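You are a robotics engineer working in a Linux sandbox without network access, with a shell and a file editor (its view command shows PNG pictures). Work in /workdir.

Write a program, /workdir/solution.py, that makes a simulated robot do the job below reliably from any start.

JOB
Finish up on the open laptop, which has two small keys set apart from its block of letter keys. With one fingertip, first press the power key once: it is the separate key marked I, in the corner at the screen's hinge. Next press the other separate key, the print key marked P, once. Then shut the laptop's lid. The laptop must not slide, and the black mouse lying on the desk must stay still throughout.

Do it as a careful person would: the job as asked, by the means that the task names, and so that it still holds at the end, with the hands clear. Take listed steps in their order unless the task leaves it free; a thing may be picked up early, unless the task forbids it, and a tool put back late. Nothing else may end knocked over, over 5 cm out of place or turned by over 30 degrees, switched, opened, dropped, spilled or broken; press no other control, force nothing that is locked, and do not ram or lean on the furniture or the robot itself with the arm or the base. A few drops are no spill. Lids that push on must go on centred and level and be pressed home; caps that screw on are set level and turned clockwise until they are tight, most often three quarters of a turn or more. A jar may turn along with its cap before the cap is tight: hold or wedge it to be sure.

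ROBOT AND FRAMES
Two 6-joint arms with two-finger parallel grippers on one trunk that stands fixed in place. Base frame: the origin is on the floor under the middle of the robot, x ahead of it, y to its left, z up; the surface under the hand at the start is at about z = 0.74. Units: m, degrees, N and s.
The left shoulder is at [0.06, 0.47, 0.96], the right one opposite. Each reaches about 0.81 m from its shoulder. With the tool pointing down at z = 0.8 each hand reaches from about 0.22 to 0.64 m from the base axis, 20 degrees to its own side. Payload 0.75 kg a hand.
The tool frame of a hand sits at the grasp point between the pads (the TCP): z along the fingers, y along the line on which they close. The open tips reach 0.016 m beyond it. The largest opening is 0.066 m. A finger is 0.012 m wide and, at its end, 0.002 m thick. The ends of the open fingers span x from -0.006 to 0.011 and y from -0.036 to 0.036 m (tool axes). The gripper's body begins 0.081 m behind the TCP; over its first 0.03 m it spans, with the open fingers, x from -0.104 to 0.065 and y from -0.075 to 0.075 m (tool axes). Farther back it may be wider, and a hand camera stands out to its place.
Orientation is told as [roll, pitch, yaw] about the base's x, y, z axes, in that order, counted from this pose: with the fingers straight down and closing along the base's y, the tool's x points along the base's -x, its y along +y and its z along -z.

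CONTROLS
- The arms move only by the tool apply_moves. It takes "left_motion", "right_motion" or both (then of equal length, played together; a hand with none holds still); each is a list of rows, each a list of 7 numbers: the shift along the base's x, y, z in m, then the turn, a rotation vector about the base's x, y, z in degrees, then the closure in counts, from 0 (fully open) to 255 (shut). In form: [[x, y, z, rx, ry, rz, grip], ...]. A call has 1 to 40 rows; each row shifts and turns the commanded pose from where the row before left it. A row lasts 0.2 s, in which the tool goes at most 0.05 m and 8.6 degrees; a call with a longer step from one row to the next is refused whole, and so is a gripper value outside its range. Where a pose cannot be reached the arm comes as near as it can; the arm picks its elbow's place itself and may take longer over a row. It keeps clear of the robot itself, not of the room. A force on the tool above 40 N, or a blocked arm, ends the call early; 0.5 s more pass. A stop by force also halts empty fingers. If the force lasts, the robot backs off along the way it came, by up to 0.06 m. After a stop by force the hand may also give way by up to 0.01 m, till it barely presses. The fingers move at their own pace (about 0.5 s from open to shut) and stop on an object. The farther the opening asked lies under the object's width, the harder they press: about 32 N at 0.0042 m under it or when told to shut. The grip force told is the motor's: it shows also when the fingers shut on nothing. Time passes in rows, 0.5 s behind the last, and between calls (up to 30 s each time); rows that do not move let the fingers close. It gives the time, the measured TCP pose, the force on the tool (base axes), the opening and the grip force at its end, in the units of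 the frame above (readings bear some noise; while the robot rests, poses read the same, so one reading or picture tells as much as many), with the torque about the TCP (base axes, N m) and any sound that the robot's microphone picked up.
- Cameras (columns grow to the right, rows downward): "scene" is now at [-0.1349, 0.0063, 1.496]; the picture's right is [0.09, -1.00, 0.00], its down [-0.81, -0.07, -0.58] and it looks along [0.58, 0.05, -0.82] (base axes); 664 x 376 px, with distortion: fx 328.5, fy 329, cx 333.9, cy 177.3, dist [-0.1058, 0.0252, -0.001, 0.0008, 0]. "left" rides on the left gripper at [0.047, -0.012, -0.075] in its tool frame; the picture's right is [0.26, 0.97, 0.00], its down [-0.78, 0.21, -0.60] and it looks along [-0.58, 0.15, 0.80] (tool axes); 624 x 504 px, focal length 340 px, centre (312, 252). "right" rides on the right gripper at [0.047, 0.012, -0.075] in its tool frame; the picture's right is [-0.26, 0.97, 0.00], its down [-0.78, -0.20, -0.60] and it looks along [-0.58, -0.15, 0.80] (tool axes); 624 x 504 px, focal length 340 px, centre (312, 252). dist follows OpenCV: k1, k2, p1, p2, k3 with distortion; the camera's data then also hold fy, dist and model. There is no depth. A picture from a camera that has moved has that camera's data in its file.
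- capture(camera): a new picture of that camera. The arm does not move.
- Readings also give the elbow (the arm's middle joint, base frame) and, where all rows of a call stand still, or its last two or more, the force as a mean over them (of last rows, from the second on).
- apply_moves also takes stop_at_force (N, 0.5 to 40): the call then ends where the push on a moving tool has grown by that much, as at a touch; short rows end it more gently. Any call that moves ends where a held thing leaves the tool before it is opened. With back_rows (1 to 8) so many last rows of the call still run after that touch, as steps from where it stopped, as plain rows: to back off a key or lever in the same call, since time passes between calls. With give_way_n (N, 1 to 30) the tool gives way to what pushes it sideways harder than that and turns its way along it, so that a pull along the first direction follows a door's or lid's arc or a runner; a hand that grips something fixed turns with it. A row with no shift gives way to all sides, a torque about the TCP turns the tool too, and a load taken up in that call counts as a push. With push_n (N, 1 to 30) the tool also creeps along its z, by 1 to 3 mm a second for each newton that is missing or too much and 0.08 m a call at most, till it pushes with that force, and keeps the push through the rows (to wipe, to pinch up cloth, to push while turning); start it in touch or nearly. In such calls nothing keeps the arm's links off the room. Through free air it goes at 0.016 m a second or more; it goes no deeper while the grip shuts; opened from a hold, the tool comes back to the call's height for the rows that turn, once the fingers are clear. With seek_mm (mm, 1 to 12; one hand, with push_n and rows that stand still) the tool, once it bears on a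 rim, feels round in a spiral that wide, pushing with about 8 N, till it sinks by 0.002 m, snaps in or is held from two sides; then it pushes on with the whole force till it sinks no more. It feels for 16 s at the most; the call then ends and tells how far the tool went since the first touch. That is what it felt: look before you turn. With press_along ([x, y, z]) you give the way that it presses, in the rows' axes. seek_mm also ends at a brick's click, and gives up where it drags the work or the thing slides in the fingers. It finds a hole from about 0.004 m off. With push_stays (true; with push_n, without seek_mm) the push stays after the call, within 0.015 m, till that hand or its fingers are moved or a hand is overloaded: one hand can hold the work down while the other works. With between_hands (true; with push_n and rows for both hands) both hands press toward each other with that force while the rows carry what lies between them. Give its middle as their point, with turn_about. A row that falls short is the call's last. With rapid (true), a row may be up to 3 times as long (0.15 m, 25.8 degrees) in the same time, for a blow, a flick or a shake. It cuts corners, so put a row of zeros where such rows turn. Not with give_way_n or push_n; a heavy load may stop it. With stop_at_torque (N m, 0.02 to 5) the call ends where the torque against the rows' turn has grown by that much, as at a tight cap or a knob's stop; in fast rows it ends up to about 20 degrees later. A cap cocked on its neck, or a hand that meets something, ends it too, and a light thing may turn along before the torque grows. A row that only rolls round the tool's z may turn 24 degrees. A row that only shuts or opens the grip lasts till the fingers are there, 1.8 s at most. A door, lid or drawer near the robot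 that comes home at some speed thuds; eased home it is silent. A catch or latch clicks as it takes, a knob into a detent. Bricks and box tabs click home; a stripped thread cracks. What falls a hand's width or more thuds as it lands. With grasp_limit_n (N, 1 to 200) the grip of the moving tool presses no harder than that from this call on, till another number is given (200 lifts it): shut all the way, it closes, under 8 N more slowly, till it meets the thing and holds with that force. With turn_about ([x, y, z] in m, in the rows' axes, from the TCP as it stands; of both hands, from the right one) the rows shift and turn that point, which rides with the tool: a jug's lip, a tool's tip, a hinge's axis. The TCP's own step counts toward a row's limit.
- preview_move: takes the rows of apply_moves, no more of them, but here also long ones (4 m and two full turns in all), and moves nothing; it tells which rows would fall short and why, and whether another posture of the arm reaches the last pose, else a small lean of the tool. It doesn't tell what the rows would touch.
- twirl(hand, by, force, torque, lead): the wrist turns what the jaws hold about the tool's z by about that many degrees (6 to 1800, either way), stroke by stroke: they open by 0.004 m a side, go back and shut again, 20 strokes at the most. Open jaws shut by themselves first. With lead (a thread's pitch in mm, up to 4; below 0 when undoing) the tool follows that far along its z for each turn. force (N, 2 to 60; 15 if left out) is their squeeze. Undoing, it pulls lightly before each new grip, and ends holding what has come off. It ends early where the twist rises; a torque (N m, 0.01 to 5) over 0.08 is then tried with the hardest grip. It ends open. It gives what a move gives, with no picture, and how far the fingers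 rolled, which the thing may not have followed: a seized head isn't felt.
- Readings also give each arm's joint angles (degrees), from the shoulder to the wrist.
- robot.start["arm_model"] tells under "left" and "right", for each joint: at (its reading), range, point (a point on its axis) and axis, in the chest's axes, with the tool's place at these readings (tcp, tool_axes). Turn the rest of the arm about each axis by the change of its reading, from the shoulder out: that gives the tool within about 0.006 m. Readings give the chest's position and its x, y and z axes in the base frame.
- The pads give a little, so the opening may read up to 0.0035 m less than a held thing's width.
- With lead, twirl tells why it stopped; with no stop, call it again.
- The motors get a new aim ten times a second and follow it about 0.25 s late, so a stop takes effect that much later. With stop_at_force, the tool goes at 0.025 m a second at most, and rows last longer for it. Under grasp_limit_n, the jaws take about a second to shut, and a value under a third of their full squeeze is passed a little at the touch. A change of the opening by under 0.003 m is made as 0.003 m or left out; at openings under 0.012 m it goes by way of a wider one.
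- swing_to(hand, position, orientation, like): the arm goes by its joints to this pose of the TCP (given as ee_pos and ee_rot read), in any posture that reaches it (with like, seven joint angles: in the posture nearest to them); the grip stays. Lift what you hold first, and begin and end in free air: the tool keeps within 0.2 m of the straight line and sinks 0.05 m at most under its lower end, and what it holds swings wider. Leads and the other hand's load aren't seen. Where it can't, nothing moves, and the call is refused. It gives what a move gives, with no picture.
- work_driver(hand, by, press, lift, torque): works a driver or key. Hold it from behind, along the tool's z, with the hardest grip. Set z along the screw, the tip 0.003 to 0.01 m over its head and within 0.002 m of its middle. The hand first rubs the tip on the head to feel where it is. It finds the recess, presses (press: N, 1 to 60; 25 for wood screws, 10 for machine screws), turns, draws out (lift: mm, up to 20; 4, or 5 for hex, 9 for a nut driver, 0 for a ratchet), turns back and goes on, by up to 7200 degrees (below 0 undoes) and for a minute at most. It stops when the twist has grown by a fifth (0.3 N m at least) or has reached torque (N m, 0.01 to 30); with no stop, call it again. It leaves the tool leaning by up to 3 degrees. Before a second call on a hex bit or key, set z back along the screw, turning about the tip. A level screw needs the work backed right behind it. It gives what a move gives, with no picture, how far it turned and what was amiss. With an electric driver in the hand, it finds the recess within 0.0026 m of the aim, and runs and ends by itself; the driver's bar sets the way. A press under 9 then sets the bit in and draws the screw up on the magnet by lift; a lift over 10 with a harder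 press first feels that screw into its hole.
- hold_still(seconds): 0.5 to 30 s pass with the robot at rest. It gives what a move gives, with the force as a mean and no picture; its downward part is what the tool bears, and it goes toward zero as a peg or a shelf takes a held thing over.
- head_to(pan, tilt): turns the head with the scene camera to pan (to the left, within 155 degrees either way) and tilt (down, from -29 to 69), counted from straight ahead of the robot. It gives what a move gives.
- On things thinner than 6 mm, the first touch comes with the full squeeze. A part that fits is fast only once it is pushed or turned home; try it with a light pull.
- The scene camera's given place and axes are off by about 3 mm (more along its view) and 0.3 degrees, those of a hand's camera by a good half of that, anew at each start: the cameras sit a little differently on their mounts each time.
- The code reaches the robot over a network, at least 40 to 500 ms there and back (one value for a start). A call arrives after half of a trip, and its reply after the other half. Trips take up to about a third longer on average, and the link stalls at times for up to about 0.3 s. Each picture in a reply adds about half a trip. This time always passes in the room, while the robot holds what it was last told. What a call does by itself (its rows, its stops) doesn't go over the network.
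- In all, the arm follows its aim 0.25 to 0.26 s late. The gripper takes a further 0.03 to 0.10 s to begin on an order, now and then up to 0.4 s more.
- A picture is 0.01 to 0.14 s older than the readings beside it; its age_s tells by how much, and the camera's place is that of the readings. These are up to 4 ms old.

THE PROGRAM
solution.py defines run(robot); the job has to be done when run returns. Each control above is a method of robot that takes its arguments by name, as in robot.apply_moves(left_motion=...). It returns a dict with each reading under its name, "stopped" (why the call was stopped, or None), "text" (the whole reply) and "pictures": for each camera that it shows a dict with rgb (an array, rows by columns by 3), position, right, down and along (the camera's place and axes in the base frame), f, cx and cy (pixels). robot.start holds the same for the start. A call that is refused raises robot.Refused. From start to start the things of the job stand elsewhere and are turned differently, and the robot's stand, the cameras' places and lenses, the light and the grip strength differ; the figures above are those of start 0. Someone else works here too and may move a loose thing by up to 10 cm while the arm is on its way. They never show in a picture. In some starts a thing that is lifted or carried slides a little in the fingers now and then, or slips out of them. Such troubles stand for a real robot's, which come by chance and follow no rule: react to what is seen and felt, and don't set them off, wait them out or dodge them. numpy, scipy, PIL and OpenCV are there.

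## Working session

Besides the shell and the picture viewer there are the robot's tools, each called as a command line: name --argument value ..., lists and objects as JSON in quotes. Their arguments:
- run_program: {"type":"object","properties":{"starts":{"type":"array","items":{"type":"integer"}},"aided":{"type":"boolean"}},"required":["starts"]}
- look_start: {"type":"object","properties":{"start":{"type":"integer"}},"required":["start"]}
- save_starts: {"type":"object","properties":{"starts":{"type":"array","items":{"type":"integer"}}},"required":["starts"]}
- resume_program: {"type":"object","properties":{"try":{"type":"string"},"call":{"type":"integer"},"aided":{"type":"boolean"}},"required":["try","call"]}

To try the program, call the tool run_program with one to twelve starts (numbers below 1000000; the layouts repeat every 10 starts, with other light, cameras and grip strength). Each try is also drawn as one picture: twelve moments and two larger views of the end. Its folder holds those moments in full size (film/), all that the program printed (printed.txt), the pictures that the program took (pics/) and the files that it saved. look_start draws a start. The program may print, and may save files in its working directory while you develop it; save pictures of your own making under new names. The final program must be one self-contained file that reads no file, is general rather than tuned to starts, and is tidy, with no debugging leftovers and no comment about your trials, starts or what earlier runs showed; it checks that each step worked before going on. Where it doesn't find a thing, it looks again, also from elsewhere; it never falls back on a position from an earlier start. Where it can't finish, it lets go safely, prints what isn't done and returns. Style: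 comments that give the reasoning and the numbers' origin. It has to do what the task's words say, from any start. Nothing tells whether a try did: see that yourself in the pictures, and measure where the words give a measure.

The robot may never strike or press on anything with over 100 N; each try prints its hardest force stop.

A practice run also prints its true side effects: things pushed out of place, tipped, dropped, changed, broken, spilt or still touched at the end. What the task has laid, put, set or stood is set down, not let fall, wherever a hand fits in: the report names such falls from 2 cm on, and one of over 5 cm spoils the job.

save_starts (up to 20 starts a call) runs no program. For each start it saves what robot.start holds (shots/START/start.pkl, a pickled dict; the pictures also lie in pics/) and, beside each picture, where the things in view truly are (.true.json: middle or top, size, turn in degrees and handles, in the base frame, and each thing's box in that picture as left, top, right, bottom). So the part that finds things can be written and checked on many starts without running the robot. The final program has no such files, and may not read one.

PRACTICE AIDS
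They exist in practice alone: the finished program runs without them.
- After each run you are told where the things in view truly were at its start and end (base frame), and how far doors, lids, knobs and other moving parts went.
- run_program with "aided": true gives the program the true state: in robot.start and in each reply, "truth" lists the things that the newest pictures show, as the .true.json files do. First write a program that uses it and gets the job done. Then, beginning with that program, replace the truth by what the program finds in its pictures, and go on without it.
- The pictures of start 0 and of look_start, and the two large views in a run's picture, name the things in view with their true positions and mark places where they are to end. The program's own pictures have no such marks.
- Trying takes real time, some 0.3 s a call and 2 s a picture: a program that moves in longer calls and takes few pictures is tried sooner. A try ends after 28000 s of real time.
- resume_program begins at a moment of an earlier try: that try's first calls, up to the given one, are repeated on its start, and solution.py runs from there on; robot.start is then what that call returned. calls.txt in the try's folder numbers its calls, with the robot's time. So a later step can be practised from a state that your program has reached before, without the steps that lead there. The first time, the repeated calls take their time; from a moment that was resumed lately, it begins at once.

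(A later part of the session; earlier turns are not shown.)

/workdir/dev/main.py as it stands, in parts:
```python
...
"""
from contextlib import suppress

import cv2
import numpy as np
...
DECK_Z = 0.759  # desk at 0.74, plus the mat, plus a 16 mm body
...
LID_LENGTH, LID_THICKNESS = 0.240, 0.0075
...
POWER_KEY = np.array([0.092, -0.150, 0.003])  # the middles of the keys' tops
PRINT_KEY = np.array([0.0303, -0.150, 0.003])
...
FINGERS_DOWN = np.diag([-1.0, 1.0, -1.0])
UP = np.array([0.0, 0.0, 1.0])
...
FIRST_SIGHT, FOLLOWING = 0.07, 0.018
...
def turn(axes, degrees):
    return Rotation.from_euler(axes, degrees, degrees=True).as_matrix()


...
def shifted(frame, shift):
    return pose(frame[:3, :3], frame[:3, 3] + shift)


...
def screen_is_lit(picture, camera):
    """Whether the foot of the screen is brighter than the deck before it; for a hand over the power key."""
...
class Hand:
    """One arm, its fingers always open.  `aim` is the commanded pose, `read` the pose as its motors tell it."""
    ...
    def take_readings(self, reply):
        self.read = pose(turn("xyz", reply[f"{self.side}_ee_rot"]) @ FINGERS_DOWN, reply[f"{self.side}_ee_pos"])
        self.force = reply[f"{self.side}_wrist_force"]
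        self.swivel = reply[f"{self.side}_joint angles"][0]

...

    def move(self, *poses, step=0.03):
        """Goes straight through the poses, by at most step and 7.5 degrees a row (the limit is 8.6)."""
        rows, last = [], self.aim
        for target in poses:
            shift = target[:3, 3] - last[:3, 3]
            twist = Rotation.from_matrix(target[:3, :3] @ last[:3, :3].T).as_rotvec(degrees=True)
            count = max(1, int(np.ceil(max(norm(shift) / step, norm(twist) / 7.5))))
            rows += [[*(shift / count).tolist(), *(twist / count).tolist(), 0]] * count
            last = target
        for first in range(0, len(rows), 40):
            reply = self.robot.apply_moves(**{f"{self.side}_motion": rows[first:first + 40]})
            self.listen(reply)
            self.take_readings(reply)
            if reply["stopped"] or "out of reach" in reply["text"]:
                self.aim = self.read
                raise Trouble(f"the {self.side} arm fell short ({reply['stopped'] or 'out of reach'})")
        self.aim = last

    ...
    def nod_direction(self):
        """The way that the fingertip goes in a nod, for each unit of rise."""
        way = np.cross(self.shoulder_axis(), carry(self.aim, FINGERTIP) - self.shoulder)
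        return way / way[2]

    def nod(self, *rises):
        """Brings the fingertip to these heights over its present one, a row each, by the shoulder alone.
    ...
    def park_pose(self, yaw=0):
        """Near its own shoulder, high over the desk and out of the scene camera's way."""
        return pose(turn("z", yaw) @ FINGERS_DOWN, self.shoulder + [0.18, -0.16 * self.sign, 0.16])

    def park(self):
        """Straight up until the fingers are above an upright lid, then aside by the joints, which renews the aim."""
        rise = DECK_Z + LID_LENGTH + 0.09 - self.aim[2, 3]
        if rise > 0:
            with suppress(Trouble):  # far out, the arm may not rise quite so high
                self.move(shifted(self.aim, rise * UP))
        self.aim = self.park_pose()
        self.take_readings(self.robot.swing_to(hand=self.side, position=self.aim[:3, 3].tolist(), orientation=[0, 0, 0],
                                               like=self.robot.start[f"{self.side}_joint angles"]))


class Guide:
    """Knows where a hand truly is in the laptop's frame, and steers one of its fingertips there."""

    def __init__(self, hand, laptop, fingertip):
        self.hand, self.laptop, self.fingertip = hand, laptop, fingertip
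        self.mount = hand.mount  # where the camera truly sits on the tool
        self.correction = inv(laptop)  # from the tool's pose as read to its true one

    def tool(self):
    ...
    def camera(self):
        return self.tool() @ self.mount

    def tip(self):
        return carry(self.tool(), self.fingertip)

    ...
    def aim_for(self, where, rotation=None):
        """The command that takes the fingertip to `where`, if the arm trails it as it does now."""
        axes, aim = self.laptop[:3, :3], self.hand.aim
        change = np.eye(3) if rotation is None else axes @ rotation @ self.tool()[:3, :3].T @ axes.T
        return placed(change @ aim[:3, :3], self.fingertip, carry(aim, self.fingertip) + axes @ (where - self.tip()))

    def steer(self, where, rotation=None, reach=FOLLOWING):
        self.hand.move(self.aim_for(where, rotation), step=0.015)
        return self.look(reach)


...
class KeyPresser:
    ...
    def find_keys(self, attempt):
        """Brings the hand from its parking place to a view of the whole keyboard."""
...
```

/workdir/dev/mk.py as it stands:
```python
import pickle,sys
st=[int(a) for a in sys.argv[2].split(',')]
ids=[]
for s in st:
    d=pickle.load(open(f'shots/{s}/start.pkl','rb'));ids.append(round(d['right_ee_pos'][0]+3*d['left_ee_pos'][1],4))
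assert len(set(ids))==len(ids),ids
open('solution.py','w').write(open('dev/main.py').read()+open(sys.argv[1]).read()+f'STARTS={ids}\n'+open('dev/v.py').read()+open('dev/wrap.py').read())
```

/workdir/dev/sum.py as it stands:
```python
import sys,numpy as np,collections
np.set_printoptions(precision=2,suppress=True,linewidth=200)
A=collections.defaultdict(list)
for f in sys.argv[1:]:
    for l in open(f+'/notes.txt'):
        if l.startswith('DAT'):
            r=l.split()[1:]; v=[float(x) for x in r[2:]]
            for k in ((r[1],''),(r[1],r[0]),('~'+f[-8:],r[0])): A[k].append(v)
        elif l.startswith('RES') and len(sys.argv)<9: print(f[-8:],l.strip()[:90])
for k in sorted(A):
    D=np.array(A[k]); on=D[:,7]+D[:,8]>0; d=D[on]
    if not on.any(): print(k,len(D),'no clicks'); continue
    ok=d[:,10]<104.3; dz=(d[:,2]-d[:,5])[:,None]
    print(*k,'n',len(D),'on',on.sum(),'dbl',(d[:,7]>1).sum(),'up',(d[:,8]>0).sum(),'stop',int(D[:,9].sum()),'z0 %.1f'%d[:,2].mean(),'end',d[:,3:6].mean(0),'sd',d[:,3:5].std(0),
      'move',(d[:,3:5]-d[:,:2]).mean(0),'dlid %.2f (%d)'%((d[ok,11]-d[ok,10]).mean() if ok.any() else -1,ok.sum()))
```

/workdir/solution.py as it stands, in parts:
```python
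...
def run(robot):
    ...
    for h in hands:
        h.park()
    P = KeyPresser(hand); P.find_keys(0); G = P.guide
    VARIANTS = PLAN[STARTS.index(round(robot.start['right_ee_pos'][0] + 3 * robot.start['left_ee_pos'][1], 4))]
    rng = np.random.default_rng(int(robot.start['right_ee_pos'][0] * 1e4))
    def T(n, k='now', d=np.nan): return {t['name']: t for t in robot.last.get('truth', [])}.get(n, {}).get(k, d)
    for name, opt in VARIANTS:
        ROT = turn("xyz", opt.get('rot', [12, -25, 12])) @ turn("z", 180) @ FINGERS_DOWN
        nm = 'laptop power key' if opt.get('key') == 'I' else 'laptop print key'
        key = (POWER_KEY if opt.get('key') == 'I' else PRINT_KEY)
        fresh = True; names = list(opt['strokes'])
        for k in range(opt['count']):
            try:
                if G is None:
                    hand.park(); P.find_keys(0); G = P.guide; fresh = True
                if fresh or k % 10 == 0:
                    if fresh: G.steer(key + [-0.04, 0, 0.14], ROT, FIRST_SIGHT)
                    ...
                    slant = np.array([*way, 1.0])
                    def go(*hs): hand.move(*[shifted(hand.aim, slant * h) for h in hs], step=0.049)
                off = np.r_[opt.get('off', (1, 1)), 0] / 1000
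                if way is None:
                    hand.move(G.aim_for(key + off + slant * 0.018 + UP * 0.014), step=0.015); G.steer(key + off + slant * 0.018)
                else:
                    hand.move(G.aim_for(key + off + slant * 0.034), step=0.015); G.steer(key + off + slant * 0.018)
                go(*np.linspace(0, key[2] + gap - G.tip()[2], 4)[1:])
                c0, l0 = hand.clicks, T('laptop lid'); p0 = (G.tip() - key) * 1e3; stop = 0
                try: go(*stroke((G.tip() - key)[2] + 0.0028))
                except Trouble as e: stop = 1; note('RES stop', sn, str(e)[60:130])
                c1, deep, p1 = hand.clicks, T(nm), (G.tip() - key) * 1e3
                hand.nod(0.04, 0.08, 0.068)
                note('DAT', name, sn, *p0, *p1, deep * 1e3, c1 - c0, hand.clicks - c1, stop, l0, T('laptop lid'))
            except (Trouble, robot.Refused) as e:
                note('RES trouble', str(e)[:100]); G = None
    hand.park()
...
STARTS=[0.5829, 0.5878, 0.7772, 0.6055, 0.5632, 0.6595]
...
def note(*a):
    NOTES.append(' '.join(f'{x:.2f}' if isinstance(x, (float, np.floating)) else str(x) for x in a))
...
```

```bash
cd /workdir; python dev/sum.py runs/029_* 2>&1 | cut -c1-200
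```

```text
9_start1 RES trouble the right arm fell short (out of reach)
9_start1 RES trouble the right arm fell short (out of reach)
9_start1 RES trouble the right arm fell short (stopped in row 3 (right hand): the force on the tool
9_start1 RES trouble the right arm fell short (out of reach)
9_start1 RES stop T  force on the tool passed its limit at 40 N (the readings are from aft
9_start1 RES stop Vs e force on the tool passed its limit at 40 N (the readings are from af
9_start1 RES trouble the right arm fell short (stopped in row 3 (right hand): the force on the tool
9_start1 RES trouble the right arm fell short (out of reach)
9_start1 RES trouble the right arm fell short (out of reach)
9_start1 RES stop T  force on the tool passed its limit at 40 N (the readings are from aft
9_start1 RES stop T  force on the tool passed its limit at 40 N (the readings are from aft
9_start1 RES trouble the right arm fell short (stopped in row 3 (right hand): the force on the tool
9_start1 RES trouble the right arm fell short (out of reach)
9_start1 RES trouble the right arm fell short (stopped in row 2 (right hand): the force on the tool
9_start1 RES trouble the right arm fell short (out of reach)
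9_start1 RES trouble the right arm fell short (stopped in row 3 (right hand): the force on the tool
9_start1 RES trouble the right arm fell short (out of reach)
9_start1 RES trouble the right arm fell short (stopped in row 2 (right hand): the force on the tool
9_start1 RES trouble the right arm fell short (out of reach)
9_start1 RES trouble the right arm fell short (stopped in row 3 (right hand): the force on the tool
9_start1 RES trouble the right arm fell short (out of reach)
9_start1 RES stop Vf  force on the tool passed its limit at 40 N (the readings are from aft
9_start1 RES trouble the right arm fell short (out of reach)
9_start1 RES trouble the right arm fell short (stopped in row 3 (right hand): the force on the tool
9_start1 RES trouble the right arm fell short (stopped in row 3 (right hand): the force on the tool
9_start1 RES trouble the right arm fell short (out of reach)
9_start1 RES trouble the right arm fell short (out of reach)
9_start1 RES trouble the right arm fell short (out of reach)
9_start1 RES trouble the right arm fell short (out of reach)
9_start1 RES trouble the right arm fell short (out of reach)
9_start1 RES trouble the right arm fell short (out of reach)
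9_start1 RES trouble the right arm fell short (out of reach)
9_start1 RES trouble the right arm fell short (out of reach)
9_start1 RES trouble the right arm fell short (out of reach)
9_start1 RES trouble the right arm fell short (out of reach)
9_start3 RES stop T  force on the tool passed its limit at 40 N (the readings are from aft
9_start3 RES trouble the right arm fell short (out of reach)
9_start3 RES trouble the right arm fell short (out of reach)
9_start3 RES trouble the right arm fell short (stopped in row 3 (right hand): the force on the tool
9_start3 RES trouble the right arm fell short (out of reach)
9_start3 RES stop T
9_start3 RES stop Vs e force on the tool passed its limit at 40 N (the readings are from af
9_start3 RES trouble the right arm fell short (stopped in row 2 (right hand): the force on the tool
9_start3 RES trouble the keys are not where they were last seen
9_start3 RES trouble the right arm fell short (out of reach)
9_start3 RES stop T
9_start3 RES stop Vs e force on the tool passed its limit at 40 N (the readings are from af
9_start3 RES trouble the right arm fell short (out of reach)
9_start3 RES trouble the keys are not where they were last seen
9_start3 RES stop T
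9_start3 RES stop Vs e force on the tool passed its limit at 40 N (the readings are from af
9_start3 RES trouble the right arm fell short (stopped in row 2 (right hand): the force on the tool
9_start3 RES trouble the keys are not where they were last seen
9_start3 RES trouble the right arm fell short (out of reach)
9_start3 RES trouble the keys are not where they were last seen
9_start3 RES trouble the keys are not where they were last seen
9_start3 RES trouble the keys are not where they were last seen
9_start3 RES trouble the keys are not where they were last seen
9_start3 RES stop T  force on the tool passed its limit at 50 N (the readings are from aft
9_start3 RES trouble the right arm fell short (stopped in row 3 (right hand): the force on the tool
9_start3 RES stop T  force on the tool passed its limit at 40 N (the readings are from aft
9_start3 RES trouble the right arm fell short (stopped in row 3 (right hand): the force on the tool
9_start3 RES trouble the keys are not where they were last seen
9_start3 RES trouble the keys are not where they were last seen
9_start3 RES stop Vf  force on the tool passed its limit at 61 N (the readings are from aft
9_start3 RES trouble the right arm fell short (stopped in row 3 (right hand): the force on the tool
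9_start4 RES trouble the keys are not where they were last seen
9_start4 RES stop Vs e force on the tool passed its limit at 40 N (the readings are from af
9_start4 RES trouble the right arm fell short (out of reach)
9_start4 RES trouble the right arm fell short (out of reach)
9_start4 RES trouble the right arm fell short (out of reach)
9_start4 RES trouble the right arm fell short (stopped in row 2 (right hand): the force on the tool
9_start4 RES trouble the right arm fell short (stopped in row 2 (right hand): the force on the tool
9_start4 RES trouble the right arm fell short (out of reach)
9_start4 RES trouble the right arm fell short (stopped in row 2 (right hand): the force on the tool
9_start4 RES stop Vs e force on the tool passed its limit at 40 N (the readings are from af
9_start4 RES stop Os  force on the tool passed its limit at 40 N (the readings are from aft
9_start4 RES trouble the right arm fell short (stopped in row 2 (right hand): the force on the tool
9_start4 RES trouble the right arm fell short (stopped in row 3 (right hand): the force on the tool
9_start4 RES trouble the right arm fell short (stopped in row 3 (right hand): the force on the tool
9_start4 RES trouble the keys are not where they were last seen
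9_start4 RES trouble the right arm fell short (out of reach)
9_start4 RES stop Os  force on the tool passed its limit at 40 N (the readings are from aft
9_start4 RES stop Nf  force on the tool passed its limit at 42 N (the readings are from aft
9_start4 RES trouble the right arm fell short (out of reach)
9_start4 RES stop T
9_start4 RES trouble the right arm fell short (stopped in row 1 (right hand): the force on the tool
9_start4 RES stop Nf
9_start4 RES trouble the right arm fell short (stopped in row 1 (right hand): the force on the tool
9_start4 RES trouble the right arm fell short (stopped in row 1 (right hand): the force on the tool
9_start4 RES trouble the right arm fell short (stopped in row 1 (right hand): the force on the tool
9_start4 RES trouble the right arm fell short (stopped in row 3 (right hand): the force on the tool
9_start4 RES trouble the right arm fell short (stopped in row 3 (right hand): the force on the tool
9_start4 RES trouble the right arm fell short (out of reach)
9_start4 RES trouble the right arm fell short (out of reach)
9_start4 RES trouble the right arm fell short (out of reach)
9_start4 RES trouble the right arm fell short (stopped in row 3 (right hand): the force on the tool
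9_start4 RES trouble the right arm fell short (stopped in row 2 (right hand): the force on the tool
9_start4 RES trouble the right arm fell short (stopped in row 1 (right hand): the force on the tool
9_start4 RES trouble the right arm fell short (stopped in row 2 (right hand): the force on the tool
9_start4 RES trouble the right arm fell short (stopped in row 1 (right hand): the force on the tool
9_start4 RES trouble the right arm fell short (stopped in row 5 (right hand): the force on the tool
9_start4 RES trouble the right arm fell short (stopped in row 3 (right hand): the force on the tool
9_start4 RES trouble the right arm fell short (stopped in row 2 (right hand): the force on the tool
9_start4 RES trouble the right arm fell short (stopped in row 5 (right hand): the force on the tool
9_start4 RES trouble the right arm fell short (stopped in row 1 (right hand): the force on the tool
9_start4 RES trouble the right arm fell short (stopped in row 1 (right hand): the force on the tool
9_start4 RES trouble the right arm fell short (stopped in row 1 (right hand): the force on the tool
9_start4 RES trouble the right arm fell short (stopped in row 1 (right hand): the force on the tool
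9_start4 RES trouble the right arm fell short (stopped in row 3 (right hand): the force on the tool
9_start4 RES trouble the right arm fell short (stopped in row 2 (right hand): the force on the tool
9_start4 RES trouble the right arm fell short (stopped in row 3 (right hand): the force on the tool
9_start4 RES trouble the right arm fell short (stopped in row 1 (right hand): the force on the tool
9_start5 RES trouble the keys are not where they were last seen
9_start5 RES trouble the right arm fell short (out of reach)
9_start5 RES trouble the keys are not where they were last seen
9_start5 RES trouble the keys are not where they were last seen
9_start5 RES trouble the keys are not where they were last seen
9_start5 RES trouble the keys are not where they were last seen
9_start5 RES trouble the right arm fell short (stopped in row 3 (right hand): the force on the tool
9_start5 RES trouble the right arm fell short (out of reach)
9_start5 RES stop Vs e force on the tool passed its limit at 40 N (the readings are from af
9_start5 RES stop Ns  force on the tool passed its limit at 40 N (the readings are from aft
9_start5 RES stop Os  force on the tool passed its limit at 40 N (the readings are from aft
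9_start5 RES trouble the right arm fell short (stopped in row 3 (right hand): the force on the tool
9_start5 RES trouble it found no way there; nothing moved
9_start5 RES trouble the right arm fell short (out of reach)
9_start5 RES trouble the keys are not where they were last seen
9_start5 RES trouble the right arm fell short (stopped in row 3 (right hand): the force on the tool
9_start5 RES trouble the right arm fell short (out of reach)
9_start5 RES trouble the keys are not where they were last seen
9_start5 RES trouble the right arm fell short (stopped in row 3 (right hand): the force on the tool
9_start5 RES trouble the keys are not where they were last seen
9_start5 RES trouble the keys are not where they were last seen
9_start5 RES trouble the right arm fell short (out of reach)
9_start5 RES trouble the keys are not where they were last seen
9_start5 RES trouble the keys are not where they were last seen
9_start5 RES trouble the right arm fell short (out of reach)
9_start5 RES trouble the right arm fell short (out of reach)
9_start5 RES trouble the keys are not where they were last seen
9_start5 RES stop Vf  force on the tool passed its limit at 40 N (the readings are from aft
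9_start5 RES stop Vs e force on the tool passed its limit at 40 N (the readings are from af
9_start5 RES trouble the right arm fell short (out of reach)
9_start5 RES trouble the right arm fell short (stopped in row 3 (right hand): the force on the tool
9_start5 RES trouble the right arm fell short (out of reach)
9_start5 RES trouble the right arm fell short (out of reach)
9_start5 RES trouble the right arm fell short (out of reach)
9_start5 RES trouble the right arm fell short (out of reach)
9_start5 RES trouble the right arm fell short (out of reach)
9_start5 RES trouble the right arm fell short (out of reach)
9_start5 RES trouble the right arm fell short (out of reach)
9_start5 RES trouble the right arm fell short (out of reach)
9_start5 RES trouble the right arm fell short (out of reach)
9_start5 RES trouble the right arm fell short (out of reach)
9_start5 RES trouble the right arm fell short (out of reach)
9_start5 RES trouble the right arm fell short (out of reach)
9_start5 RES trouble the right arm fell short (out of reach)
9_start5 RES stop Os
9_start5 RES trouble the right arm fell short (out of reach)
9_start5 RES trouble the right arm fell short (out of reach)
9_start5 RES trouble the right arm fell short (out of reach)
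9_start5 RES trouble the right arm fell short (out of reach)
9_start5 RES trouble the right arm fell short (out of reach)
9_start5 RES trouble the right arm fell short (out of reach)
9_start5 RES trouble the right arm fell short (out of reach)
9_start5 RES trouble the right arm fell short (out of reach)
9_start5 RES trouble the right arm fell short (out of reach)
9_start5 RES trouble the right arm fell short (out of reach)
9_start5 RES trouble the right arm fell short (out of reach)
9_start5 RES trouble the right arm fell short (out of reach)
9_start5 RES trouble the right arm fell short (out of reach)
9_start5 RES trouble the right arm fell short (out of reach)
9_start7 RES trouble the keys are not where they were last seen
9_start7 RES trouble the right arm fell short (out of reach)
9_start7 RES stop T  force on the tool passed its limit at 40 N (the readings are from aft
9_start7 RES stop Vs  force on the tool passed its limit at 40 N (the readings are from aft
9_start7 RES trouble the right arm fell short (out of reach)
9_start7 RES trouble the keys are not where they were last seen
9_start7 RES trouble the right arm fell short (out of reach)
9_start7 RES stop Os  force on the tool passed its limit at 40 N (the readings are from aft
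9_start7 RES stop Vf  force on the tool passed its limit at 40 N (the readings are from aft
9_start7 RES trouble the right arm fell short (out of reach)
9_start7 RES trouble the keys are not where they were last seen
9_start7 RES stop Os e force on the tool passed its limit at 40 N (the readings are from af
9_start7 RES trouble the right arm fell short (out of reach)
9_start7 RES stop Vf  force on the tool passed its limit at 40 N (the readings are from aft
9_start7 RES trouble the right arm fell short (out of reach)
9_start7 RES trouble the keys are not where they were last seen
9_start7 RES stop Nf  force on the tool passed its limit at 40 N (the readings are from aft
9_start7 RES trouble the right arm fell short (stopped in row 3 (right hand): the force on the tool
9_start7 RES trouble the right arm fell short (stopped in row 3 (right hand): the force on the tool
9_start7 RES trouble the right arm fell short (out of reach)
9_start9 RES stop Vs e force on the tool passed its limit at 40 N (the readings are from af
9_start9 RES trouble the keys are not where they were last seen
9_start9 RES stop T  force on the tool passed its limit at 40 N (the readings are from aft
9_start9 RES trouble the right arm fell short (stopped in row 3 (right hand): the force on the tool
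9_start9 RES trouble the right arm fell short (stopped in row 2 (right hand): the force on the tool
9_start9 RES trouble the right arm fell short (out of reach)
9_start9 RES trouble the right arm fell short (stopped in row 3 (right hand): the force on the tool
9_start9 RES trouble the keys are not where they were last seen
9_start9 RES trouble the right arm fell short (out of reach)
9_start9 RES trouble the keys are not where they were last seen
9_start9 RES trouble the right arm fell short (stopped in row 3 (right hand): the force on the tool
9_start9 RES trouble the right arm fell short (out of reach)
9_start9 RES trouble the right arm fell short (stopped in row 3 (right hand): the force on the tool
9_start9 RES trouble the right arm fell short (out of reach)
9_start9 RES trouble the right arm fell short (out of reach)
9_start9 RES trouble the right arm fell short (stopped in row 3 (right hand): the force on the tool
9_start9 RES trouble the right arm fell short (out of reach)
9_start9 RES stop T  force on the tool passed its limit at 40 N (the readings are from aft
9_start9 RES trouble the right arm fell short (out of reach)
9_start9 RES trouble the right arm fell short (out of reach)
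9_start9 RES trouble the right arm fell short (out of reach)
9_start9 RES trouble the right arm fell short (out of reach)
9_start9 RES trouble the right arm fell short (out of reach)
9_start9 RES trouble the right arm fell short (out of reach)
9_start9 RES trouble the right arm fell short (out of reach)
9_start9 RES trouble the right arm fell short (out of reach)
9_start9 RES trouble the right arm fell short (out of reach)
9_start9 RES trouble the right arm fell short (out of reach)
9_start9 RES trouble the right arm fell short (out of reach)
9_start9 RES trouble the right arm fell short (out of reach)
9_start9 RES trouble the right arm fell short (out of reach)
9_start9 RES trouble the right arm fell short (out of reach)
9_start9 RES trouble the right arm fell short (out of reach)
9_start9 RES trouble the right arm fell short (out of reach)
9_start9 RES trouble the right arm fell short (out of reach)
9_start9 RES trouble the right arm fell short (out of reach)
9_start9 RES trouble the right arm fell short (out of reach)
9_start9 RES trouble the right arm fell short (out of reach)
9_start9 RES trouble the right arm fell short (out of reach)
9_start9 RES trouble the right arm fell short (out of reach)
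9_start9 RES trouble the right arm fell short (out of reach)
9_start9 RES trouble the right arm fell short (out of reach)
9_start9 RES trouble the right arm fell short (out of reach)
9_start9 RES trouble the right arm fell short (out of reach)
9_start9 RES trouble the right arm fell short (out of reach)
9_start9 RES trouble the right arm fell short (out of reach)
9_start9 RES trouble the right arm fell short (out of reach)
9_start9 RES trouble the right arm fell short (out of reach)
9_start9 RES trouble the right arm fell short (out of reach)
9_start9 RES trouble the right arm fell short (out of reach)
9_start9 RES trouble the right arm fell short (out of reach)
9_start9 RES trouble the right arm fell short (out of reach)
9_start9 RES trouble the right arm fell short (out of reach)
9_start9 RES trouble the right arm fell short (out of reach)
9_start9 RES trouble the right arm fell short (out of reach)
9_start9 RES trouble the right arm fell short (out of reach)
9_start9 RES trouble the right arm fell short (out of reach)
9_start9 RES trouble the right arm fell short (out of reach)
9_start9 RES trouble the right arm fell short (out of reach)
9_start9 RES trouble the right arm fell short (out of reach)
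9_start9 RES trouble the right arm fell short (out of reach)
9_start9 RES trouble the right arm fell short (out of reach)
9_start9 RES trouble the right arm fell short (out of reach)
9_start9 RES trouble the right arm fell short (out of reach)
9_start9 RES trouble the right arm fell short (out of reach)
9_start9 RES trouble the right arm fell short (out of reach)
9_start9 RES trouble the right arm fell short (out of reach)
9_start9 RES trouble the right arm fell short (out of reach)
9_start9 RES trouble the right arm fell short (out of reach)
9_start9 RES trouble the right arm fell short (out of reach)
9_start9 RES trouble the right arm fell short (out of reach)
Nf  n 111 on 103 dbl 3 up 0 stop 3 z0 6.5 end [-0.73 -2.4  -5.26] sd [2.65 2.64] move [-2.49 -2.97] dlid 0.06 (27)
Nf I n 58 on 52 dbl 0 up 0 stop 3 z0 7.2 end [-0.48 -2.74 -5.05] sd [2.49 2.59] move [-2.4  -3.08] dlid 0.23 (11)
Nf P15 n 53 on 51 dbl 3 up 0 stop 0 z0 5.7 end [-0.98 -2.05 -5.47] sd [2.77 2.63] move [-2.58 -2.86] dlid -0.06 (16)
Ns  n 112 on 104 dbl 23 up 0 stop 1 z0 5.7 end [-1.   -2.33 -5.22] sd [2.96 2.34] move [-2.19 -2.58] dlid -0.59 (27)
Ns I n 58 on 52 dbl 12 up 0 stop 1 z0 5.8 end [-1.01 -2.24 -5.09] sd [2.69 1.73] move [-2.05 -2.44] dlid 0.03 (10)
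Ns P15 n 54 on 52 dbl 11 up 0 stop 0 z0 5.6 end [-0.99 -2.42 -5.34] sd [3.21 2.82] move [-2.32 -2.72] dlid -0.95 (17)
Os  n 99 on 69 dbl 20 up 4 stop 6 z0 0.1 end [ 4.86  4.21 -5.15] sd [3.99 4.98] move [3.89 4.16] dlid -0.03 (15)
Os I n 56 on 34 dbl 10 up 1 stop 4 z0 0.4 end [ 5.82  4.69 -4.83] sd [3.87 4.91] move [4.37 4.39] dlid -0.05 (8)
Os P15 n 43 on 35 dbl 10 up 3 stop 2 z0 -0.2 end [ 3.92  3.74 -5.45] sd [3.88 5.01] move [3.43 3.94] dlid -0.01 (7)
T  n 111 on 106 dbl 9 up 2 stop 13 z0 7.6 end [-0.62 -1.91 -2.9 ] sd [2.42 2.35] move [-2.32 -2.66] dlid -0.37 (26)
T I n 59 on 56 dbl 6 up 1 stop 7 z0 8.6 end [-0.31 -1.61 -3.13] sd [2.37 2.32] move [-2.41 -2.79] dlid -0.43 (15)
T P15 n 52 on 50 dbl 3 up 1 stop 6 z0 6.6 end [-0.97 -2.25 -2.65] sd [2.44 2.33] move [-2.21 -2.52] dlid -0.27 (11)
Vf  n 97 on 90 dbl 13 up 1 stop 5 z0 6.8 end [ 4.54  3.83 -5.2 ] sd [2.09 2.5 ] move [1.1 1. ] dlid 0.08 (19)
Vf I n 49 on 46 dbl 10 up 0 stop 2 z0 7.9 end [ 3.95  3.63 -5.04] sd [1.95 2.56] move [1.17 1.01] dlid 0.22 (11)
Vf P15 n 48 on 44 dbl 3 up 1 stop 3 z0 5.8 end [ 5.16  4.04 -5.36] sd [2.04 2.43] move [1.03 0.99] dlid -0.10 (8)
Vs  n 109 on 98 dbl 14 up 2 stop 10 z0 6.8 end [ 4.64  3.8  -5.35] sd [2.3  2.53] move [0.94 0.49] dlid -0.85 (22)
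Vs I n 62 on 57 dbl 12 up 1 stop 4 z0 8.0 end [ 5.05  3.65 -5.21] sd [2.19 2.56] move [1.17 0.38] dlid -0.05 (13)
Vs P15 n 47 on 41 dbl 2 up 1 stop 6 z0 5.2 end [ 4.08  4.02 -5.56] sd [2.33 2.46] move [0.64 0.64] dlid -1.99 (9)
~9_start1 I n 63 on 59 dbl 13 up 1 stop 4 z0 8.7 end [ 0.81  1.75 -5.07] sd [4.1  3.99] move [-1.  -1.1] dlid 0.16 (24)
~9_start1 P15 n 51 on 50 dbl 3 up 0 stop 1 z0 3.4 end [ 0.12  1.75 -5.15] sd [3.77 4.  ] move [-0.48 -0.33] dlid -1.00 (0)
~9_start3 I n 61 on 56 dbl 7 up 1 stop 3 z0 2.8 end [ 2.79 -0.71 -4.98] sd [2.72 4.38] move [ 0.41 -0.44] dlid -1.00 (0)
~9_start3 P15 n 62 on 51 dbl 9 up 1 stop 7 z0 3.4 end [ 2.01 -1.22 -5.2 ] sd [2.77 4.66] move [-0.07 -1.25] dlid 0.45 (10)
~9_start4 I n 40 on 29 dbl 2 up 0 stop 6 z0 13.6 end [-0.1   0.97 -4.54] sd [4.53 3.33] move [-2.47 -0.97] dlid 0.20 (1)
~9_start4 P15 n 64 on 62 dbl 7 up 1 stop 1 z0 10.1 end [-0.4   1.23 -4.7 ] sd [4.49 3.92] move [-2.16 -1.08] dlid 0.38 (12)
~9_start5 I n 54 on 48 dbl 13 up 0 stop 3 z0 4.2 end [ 2.67 -0.09 -4.82] sd [3.09 3.91] move [ 0.21 -1.13] dlid 0.34 (9)
~9_start5 P15 n 37 on 37 dbl 4 up 1 stop 3 z0 2.9 end [ 2.82  0.2  -5.06] sd [3.08 3.42] move [-0.18 -1.05] dlid -1.15 (23)
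~9_start7 I n 65 on 50 dbl 9 up 1 stop 3 z0 8.7 end [ 2.81  0.21 -3.85] sd [4.15 3.96] move [-0.27 -0.73] dlid -1.00 (0)
~9_start7 P15 n 66 on 57 dbl 9 up 1 stop 4 z0 4.3 end [ 2.88  0.29 -4.48] sd [3.54 4.78] move [ 0.21 -0.13] dlid 0.49 (7)
~9_start9 I n 59 on 55 dbl 6 up 0 stop 2 z0 5.1 end [ 1.87  1.58 -4.77] sd [3.4  4.22] move [ 0.23 -0.32] dlid -0.28 (34)
~9_start9 P15 n 17 on 16 dbl 0 up 2 stop 1 z0 2.9 end [ 1.82  0.3  -5.45] sd [3.87 2.9 ] move [-0.95 -0.75] dlid -1.55 (16)
```

```bash
cd /workdir && for s in 1 7; do grep -n -v -E "^#|heard" runs/029_start$s/notes.txt | grep -B1 -A4 -m2 -E "EXC|trouble" | cut -c1-210 | head -14; echo; done; grep -h -m1 STOPPED runs/029_start1/notes.txt; grep -n -B7 -A3 -m1 "RES trouble" runs/029_start1/notes.txt | cut -c1-150
```

```text
19:DAT I T 0.99 0.64 13.56 -2.78 -2.19 -1.64 0.20 2 0 0 99.90 99.80
20:RES trouble the right arm fell short (out of reach)
27:DAT I Ns 2.56 2.85 2.69 1.86 1.40 -5.85 3.00 1 0 0 99.80 99.60
30:DAT I T 1.86 3.31 14.67 -0.73 -0.87 1.48 -0.00 1 0 0 99.60 99.60
33:DAT I Vs 0.20 1.12 1.17 0.44 1.42 -5.67 3.00 1 0 0 99.60 100.10
36:DAT I Vf 2.76 5.33 10.44 3.41 5.57 -5.57 3.00 1 0 0 100.10 100.90
37:RES trouble the right arm fell short (out of reach)
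44:DAT I Os -0.41 -1.97 -3.18 2.10 0.40 -5.70 3.00 2 0 0 101.30 101.50
47:DAT I Vf 2.99 5.50 12.82 3.39 6.37 -5.63 3.00 1 0 0 101.50 101.70
50:DAT I Nf 1.59 1.94 15.73 -3.43 -3.25 -4.99 3.00 1 0 0 101.70 102.30
53:DAT I Os 3.91 3.85 1.58 9.74 9.06 -4.80 1.80 2 0 0 102.30 102.40

32:DAT P15 Vs 1.85 -4.39 -0.39 6.57 0.03 1.71 -0.00 0 0 0 104.90 105.00
34:RES trouble the keys are not where they were last seen
42:DAT P15 Os -1.99 -4.09 -2.17 0.92 -0.15 -5.97 3.00 2 1 0 105.00 105.00
45:DAT P15 Ns 1.71 -0.24 11.85 -1.63 -5.05 -5.88 3.00 2 0 0 105.00 105.00
48:DAT P15 Vs 4.24 3.39 4.49 4.24 4.68 -5.35 3.00 1 0 0 105.00 105.00
51:DAT P15 Os 4.02 2.72 1.85 8.74 7.38 -4.44 3.00 2 0 0 105.00 105.00
53:RES trouble the right arm fell short (out of reach)
60:DAT P15 Nf 3.85 3.17 3.58 2.06 0.89 -6.04 3.00 1 0 0 105.00 105.00
63:DAT P15 T 2.17 1.03 15.25 -0.15 -2.77 1.93 -0.00 1 0 0 105.00 105.00
66:DAT P15 Os 2.14 2.16 -1.76 5.83 7.06 -5.04 3.00 2 0 0 105.00 105.00
69:DAT P15 Nf 2.70 0.09 12.51 -0.21 -5.10 -5.04 3.00 1 0 0 105.00 105.00

STOPPED stopped in row 3 (right hand): the force on the tool passed its limit at 40 N (the readings are from after the stop); the commanded pose is now the measured one
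13-DAT I Vs 4.21 6.02 9.76 4.53 6.51 -5.54 3.00 2 0 0 100.40 99.70
14-#4 tip [  93.8 -146.3   35.4] change [-0.8 -0.4 -0.2] lid 99.7
15-    heard: click call 5
16-DAT I Vf 2.31 3.99 11.68 3.42 3.80 -4.91 3.00 1 0 0 99.70 99.90
17-#5 tip [  96.8 -146.3   33. ] change [-0.9 -0.7  0.2] lid 99.9
18-    heard: click, click call 6
19-DAT I T 0.99 0.64 13.56 -2.78 -2.19 -1.64 0.20 2 0 0 99.90 99.80
20:RES trouble the right arm fell short (out of reach)
21-#12 tip [  23.5 -156.7  256.7] change [ 4.  -2.8 -6.8] lid 99.8
22-#13 tip [  51.4 -145.6  149.5] change [-1.8  0.6  0.3] lid 99.8
23-#14 tip [  78.7 -154.1   73.8] change [1.  1.3 0.6] lid 99.8
```

View /workdir/runs/029_start1/film.png

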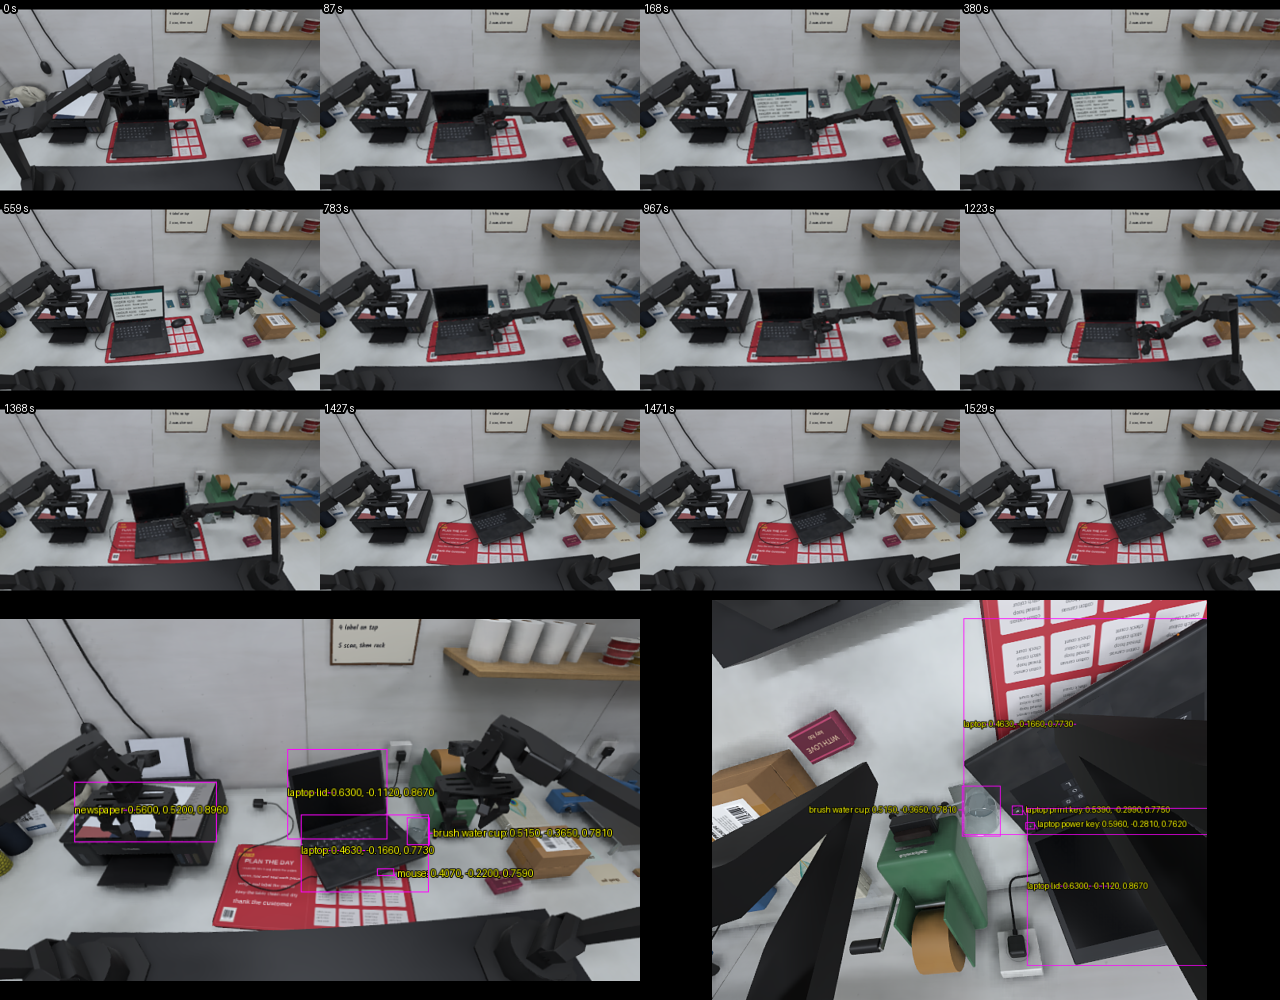

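```bash
cd /workdir && python - <<'E'
s=open('dev/main.py').read()
s=s.replace('from contextlib import suppress\n\n','')
s=s.replace('def move(self, *poses, step=0.03):','def move(self, *poses, step=0.03, roughly=False):')
s=s.replace('''if reply["stopped"] or "out of reach" in reply["text"]:''','''if reply["stopped"] or "out of reach" in reply["text"] and not roughly:''')
old=s[s.index('    def park(self):'):s.index('class Guide:')]
s=s.replace(old,'''    def park(self):
        """Straight up until the fingers are above an upright lid, then aside."""
        raised = shifted(self.aim, UP * max(0.0, DECK_Z + LID_LENGTH + 0.08 - self.aim[2, 3]))
        # The right wrist may be round by half a turn, and has to unwind the way it came.
        yaw = Rotation.from_matrix(self.aim[:3, :3] @ FINGERS_DOWN).as_euler("zyx", degrees=True)[0]
        yaw = (yaw + 135) % 360 - 135 if self.side == "right" else yaw
        self.move(raised, self.park_pose(yaw / 2), self.park_pose(), roughly=True)
        # Rows are relative, so whatever one fell short by would stay; this call is absolute.
        self.take_readings(self.robot.swing_to(hand=self.side, position=self.aim[:3, 3].tolist(), orientation=[0, 0, 0],
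                                               like=self.robot.start[f"{self.side}_joint angles"]))


''')
open('dev/main.py','w').write(s)
E
cat > dev/exp30.py <<'E'

def run(robot):
    hands = left, hand = Hand(robot, "left"), Hand(robot, "right")
    for h in hands:
        h.park()
    P = KeyPresser(hand); P.find_keys(0); G = P.guide
    VARIANTS = PLAN[STARTS.index(round(robot.start['right_ee_pos'][0] + 3 * robot.start['left_ee_pos'][1], 4))]
    rng = np.random.default_rng(int(robot.start['right_ee_pos'][0] * 1e4))
    def T(n, k='now', d=np.nan): return {t['name']: t for t in robot.last.get('truth', [])}.get(n, {}).get(k, d)
    troubles = 0
    for name, opt in VARIANTS:
        ROT = turn("xyz", opt.get('rot', [12, -25, 12])) @ turn("z", 180) @ FINGERS_DOWN
        nm = 'laptop power key' if opt.get('key') == 'I' else 'laptop print key'
        key = (POWER_KEY if opt.get('key') == 'I' else PRINT_KEY)
        fresh = True; names = list(opt['strokes']); offset = np.zeros(3)
        for k in range(opt['count']):
            if troubles > 8: break
            try:
                if G is None:
                    hand.park(); P.find_keys(0); G = P.guide; fresh = True
                if fresh: G.steer(key + [-0.04, 0, 0.14], ROT, FIRST_SIGHT); G.steer(key + [-0.012, 0, 0.075], ROT)
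                else: hand.move(G.aim_for(key + [-0.012, 0, 0.075], ROT), step=0.02)
                robot.log[:] = robot.log[-1:]; fresh = False
                if k % len(names) == 0: rng.shuffle(names)
                sn = names[k % len(names)]; first, step, on = opt['strokes'][sn]
                slant = G.laptop[:3, :3].T @ hand.nod_direction()
                pic = G.steer(key + slant * 0.018 + UP * 0.024 - offset)
                lit = int(screen_is_lit(pic, G.camera()))
                for h in (0.028, 0.018): hand.move(G.aim_for(key + slant * 0.018 + UP * (h - 0.018) - offset), step=0.015)
                for _ in range(4):
                    if (G.tip() - key)[2] > 0.003: hand.nod(*np.linspace(0, key[2] + 0.001 - G.tip()[2], 4)[1:])
                l0 = T('laptop lid'); p0 = (G.tip() - key) * 1e3; seq = []
                offset += 0.3 * (G.tip() - key - slant * ((G.tip() - key)[2] + 0.004))
                d = (G.tip() - key)[2] + 0.0028 + first; total = 0; past = 0
                def go(*hs):
                    c = hand.clicks; stop = ''
                    try: hand.nod(*hs)
                    except Trouble: stop = 'S'
                    seq.append(f"{(G.tip() - key)[2] * 1e3:.1f}/{T(nm) * 1e3:.1f}/{hand.clicks - c}{stop}")
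                    return hand.clicks - c, stop
                for _ in range(18):
                    c, stop = go(-d); d = step; total += c
                    past += (G.tip() - key)[2] < -0.0050
                    if stop or (total and not on) or past > (on or 6): break
                if go(0.035, 0.055)[1]: hand.nod(0.035, 0.055)
                note('SEQ', name, sn, lit, *p0, l0, T('laptop lid'), *seq)
                if 'S' in ''.join(seq): G = None
            except (Trouble, robot.Refused) as e:
                note('RES trouble', str(e)[:100]); G = None; troubles += 1
    hand.park()
E
cat > dev/v.py <<'E'
S = dict(S=(-0.0005, 0.0007, 6), C=(-0.0005, 0.001, 0), C2=(-0.0005, 0.001, 0), H2=(0.002, 0.0015, 0), H3=(0.003, 0.0015, 0), H2b=(0.002, 0.0015, 0), H3b=(0.003, 0.0015, 0))
I = ('I', dict(strokes=S, count=84, key='I'))
PLAN = [[I]] * 12
E
python dev/mk.py dev/exp30.py 1,3,5,7,8,4 && python -c "import ast;ast.parse(open('solution.py').read())"
```

```text
(no output)
```

run_program --starts '[1,3,5,7,8,4]' --aided true

```text
start 1: the program ran to its end; ended at 1028 s after 1020 calls; force stops 0; side effects: none; picture: runs/030_start1/film.png
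truly, at the start (base frame, m): laptop power key middle [0.472, -0.07, 0.759], slid to -0.0 (shut 0.0, open 0.003); laptop print key middle [0.41, -0.07, 0.759], slid to -0.0 (shut 0.0, open 0.003); laptop lid middle [0.524, 0.08, 0.88], turned to 100.2 degrees (shut 0.0, open 105.0); mouse middle [0.467, -0.17, 0.76], turned 19.0 degrees; desk mat middle [0.38, 0.0, 0.741], turned -90.0 degrees; laptop middle [0.38, 0.08, 0.751], turned -90.0 degrees
truly, at the end (base frame, m): laptop print key middle [0.411, -0.074, 0.759], slid to -0.0 (shut 0.0, open 0.003); laptop lid middle [0.536, 0.075, 0.878], turned to 105.0 degrees (shut 0.0, open 105.0); mouse middle [0.473, -0.176, 0.76], turned 17.0 degrees; brush water cup middle [0.515, -0.365, 0.781], turned 0.0 degrees; newspaper middle [0.56, 0.52, 0.896], its own corners [[0.436, 0.712, 0.896], [0.429, 0.332, 0.896], [0.684, 0.328, 0.897], [0.691, 0.708, 0.897]], 100% lying open
truly, parts that move: laptop power key slides from 0 (shut) to 3 (open) mm: -0 at the start, -0 to 3 on the way, -0 at the end; laptop print key slides from 0 (shut) to 3 (open) mm: -0 at the start, -0 to -0 on the way, -0 at the end; laptop lid turns from 0 (shut) to 105 (open) degrees: 100.2 at the start, 100.2 to 105 on the way, 105 at the end

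start 3: the program ran to its end; ended at 1127 s after 1019 calls; force stops 0; side effects: none; picture: runs/030_start3/film.png
truly, at the start (base frame, m): laptop power key middle [0.472, -0.07, 0.759], slid to -0.0 (shut 0.0, open 0.003); laptop print key middle [0.41, -0.07, 0.759], slid to -0.0 (shut 0.0, open 0.003); laptop lid middle [0.524, 0.08, 0.88], turned to 100.1 degrees (shut 0.0, open 105.0); mouse middle [0.319, -0.184, 0.76], turned 131.0 degrees; laptop middle [0.38, 0.08, 0.751], turned -90.0 degrees; desk mat middle [0.38, 0.0, 0.741], turned -90.0 degrees; laptop cord middle [0.513, 0.225, 0.745]
truly, at the end (base frame, m): laptop print key middle [0.407, -0.079, 0.759], slid to -0.0 (shut 0.0, open 0.003); laptop lid middle [0.535, 0.067, 0.878], turned to 105.0 degrees (shut 0.0, open 105.0); mouse middle [0.307, -0.195, 0.76], turned 130.0 degrees; brush water cup middle [0.515, -0.365, 0.781], turned 0.0 degrees; newspaper middle [0.56, 0.52, 0.896], its own corners [[0.436, 0.712, 0.896], [0.429, 0.332, 0.896], [0.684, 0.328, 0.897], [0.691, 0.708, 0.897]], 100% lying open
truly, parts that move: laptop power key slides from 0 (shut) to 3 (open) mm: -0 at the start, -0 to 2.1 on the way, -0 at the end; laptop print key slides from 0 (shut) to 3 (open) mm: -0 at the start, -0 to -0 on the way, -0 at the end; laptop lid turns from 0 (shut) to 105 (open) degrees: 100.1 at the start, 100.1 to 105 on the way, 105 at the end; card reader five key slides from 0 (shut) to 3 (open) mm: -0 at the start, -0 to -0 on the way, -0 at the end

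start 5: the program ran to its end; ended at 1952 s after 1803 calls; force stops 19, the hardest at 40 N; side effects: none; picture: runs/030_start5/film.png
truly, at the start (base frame, m): laptop power key middle [0.472, -0.07, 0.759], slid to -0.0 (shut 0.0, open 0.003); laptop print key middle [0.41, -0.07, 0.759], slid to -0.0 (shut 0.0, open 0.003); laptop lid middle [0.524, 0.08, 0.88], turned to 100.1 degrees (shut 0.0, open 105.0); mouse middle [0.334, -0.213, 0.76], turned 178.0 degrees; laptop middle [0.38, 0.08, 0.751], turned -90.0 degrees; desk mat middle [0.38, 0.0, 0.741], turned -90.0 degrees; laptop cord middle [0.513, 0.225, 0.745]
truly, at the end (base frame, m): laptop power key middle [0.54, -0.019, 0.759], slid to -0.0 (shut 0.0, open 0.003); laptop print key middle [0.479, -0.031, 0.759], slid to -0.0 (shut 0.0, open 0.003); laptop lid middle [0.551, 0.137, 0.882], turned to 95.4 degrees (shut 0.0, open 105.0); mouse middle [0.442, -0.197, 0.76], turned -164.0 degrees; brush water cup middle [0.515, -0.365, 0.781], turned 0.0 degrees; newspaper middle [0.56, 0.52, 0.896], its own corners [[0.436, 0.712, 0.896], [0.429, 0.332, 0.896], [0.684, 0.328, 0.897], [0.691, 0.708, 0.897]], 100% lying open
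truly, parts that move: laptop power key slides from 0 (shut) to 3 (open) mm: -0 at the start, -0 to 3 on the way, -0 at the end; laptop print key slides from 0 (shut) to 3 (open) mm: -0 at the start, -0 to -0 on the way, -0 at the end; laptop lid turns from 0 (shut) to 105 (open) degrees: 100.1 at the start, 95.3 to 103.7 on the way, 95.4 at the end

start 7: the program ran to its end; ended at 932 s after 988 calls; force stops 0; side effects: none; picture: runs/030_start7/film.png
truly, at the start (base frame, m): laptop power key middle [0.472, -0.07, 0.759], slid to -0.0 (shut 0.0, open 0.003); laptop print key middle [0.41, -0.07, 0.759], slid to -0.0 (shut 0.0, open 0.003); laptop lid middle [0.524, 0.08, 0.88], turned to 100.1 degrees (shut 0.0, open 105.0); mouse middle [0.327, -0.163, 0.76], turned 81.0 degrees; laptop middle [0.38, 0.08, 0.751], turned -90.0 degrees; desk mat middle [0.38, 0.0, 0.741], turned -90.0 degrees; laptop cord middle [0.513, 0.225, 0.745]
truly, at the end (base frame, m): laptop print key middle [0.408, -0.078, 0.759], slid to -0.0 (shut 0.0, open 0.003); laptop lid middle [0.536, 0.069, 0.878], turned to 105.0 degrees (shut 0.0, open 105.0); mouse middle [0.327, -0.169, 0.76], turned 80.0 degrees; newspaper middle [0.56, 0.52, 0.896], its own corners [[0.436, 0.712, 0.896], [0.429, 0.332, 0.896], [0.684, 0.328, 0.897], [0.691, 0.708, 0.897]], 100% lying open; brush water cup middle [0.515, -0.365, 0.781], turned 0.0 degrees
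truly, parts that move: laptop power key slides from 0 (shut) to 3 (open) mm: -0 at the start, -0 to 3 on the way, -0 at the end; laptop print key slides from 0 (shut) to 3 (open) mm: -0 at the start, -0 to -0 on the way, -0 at the end; laptop lid turns from 0 (shut) to 105 (open) degrees: 100.1 at the start, 100.1 to 105 on the way, 105 at the end; card reader five key slides from 0 (shut) to 3 (open) mm: -0 at the start, -0 to -0 on the way, -0 at the end; card reader six key slides from 0 (shut) to 3 (open) mm: -0 at the start, -0 to -0 on the way, -0 at the end; card reader three key slides from 0 (shut) to 3 (open) mm: -0 at the start, -0 to -0 on the way, -0 at the end

start 8: the program ran to its end; ended at 983 s after 993 calls; force stops 0; side effects: none; picture: runs/030_start8/film.png
truly, at the start (base frame, m): laptop power key middle [0.472, -0.02, 0.759], slid to -0.0 (shut 0.0, open 0.003); laptop print key middle [0.41, -0.02, 0.759], slid to -0.0 (shut 0.0, open 0.003); laptop lid middle [0.524, 0.13, 0.88], turned to 100.2 degrees (shut 0.0, open 105.0); mouse middle [0.335, -0.16, 0.76], turned -152.0 degrees; desk mat middle [0.38, 0.05, 0.741], turned -90.0 degrees; laptop middle [0.38, 0.13, 0.751], turned -90.0 degrees
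truly, at the end (base frame, m): laptop print key middle [0.418, -0.024, 0.759], slid to -0.0 (shut 0.0, open 0.003); laptop lid middle [0.54, 0.126, 0.878], turned to 104.6 degrees (shut 0.0, open 105.0); mouse middle [0.339, -0.168, 0.76], turned -154.0 degrees; gift box lid middle [0.31, -0.54, 0.764], turned -82.0 degrees; laptop middle [0.387, 0.126, 0.751], turned -90.0 degrees; brush water cup middle [0.515, -0.315, 0.781], turned 0.0 degrees; gift box middle [0.31, -0.54, 0.754], turned -82.0 degrees
truly, parts that move: laptop power key slides from 0 (shut) to 3 (open) mm: -0 at the start, -0 to 1.7 on the way, -0 at the end; laptop print key slides from 0 (shut) to 3 (open) mm: -0 at the start, -0 to -0 on the way, -0 at the end; laptop lid turns from 0 (shut) to 105 (open) degrees: 100.2 at the start, 100.2 to 105 on the way, 104.6 at the end

start 4: the program ran to its end; ended at 1075 s after 1114 calls; force stops 0; side effects: none; picture: runs/030_start4/film.png
truly, at the start (base frame, m): laptop power key middle [0.522, -0.07, 0.759], slid to -0.0 (shut 0.0, open 0.003); laptop print key middle [0.46, -0.07, 0.759], slid to -0.0 (shut 0.0, open 0.003); laptop lid middle [0.574, 0.08, 0.88], turned to 100.2 degrees (shut 0.0, open 105.0); mouse middle [0.501, -0.194, 0.76], turned 63.0 degrees; laptop middle [0.43, 0.08, 0.751], turned -90.0 degrees; desk mat middle [0.43, 0.0, 0.741], turned -90.0 degrees
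truly, at the end (base frame, m): laptop lid middle [0.582, 0.073, 0.878], turned to 104.1 degrees (shut 0.0, open 105.0); mouse middle [0.504, -0.202, 0.76], turned 60.0 degrees
truly, parts that move: laptop power key slides from 0 (shut) to 3 (open) mm: -0 at the start, -0 to 3 on the way, -0 at the end; laptop print key slides from 0 (shut) to 3 (open) mm: -0 at the start, -0 to -0 on the way, -0 at the end; laptop lid turns from 0 (shut) to 105 (open) degrees: 100.2 at the start, 100.2 to 105 on the way, 104.1 at the end
```

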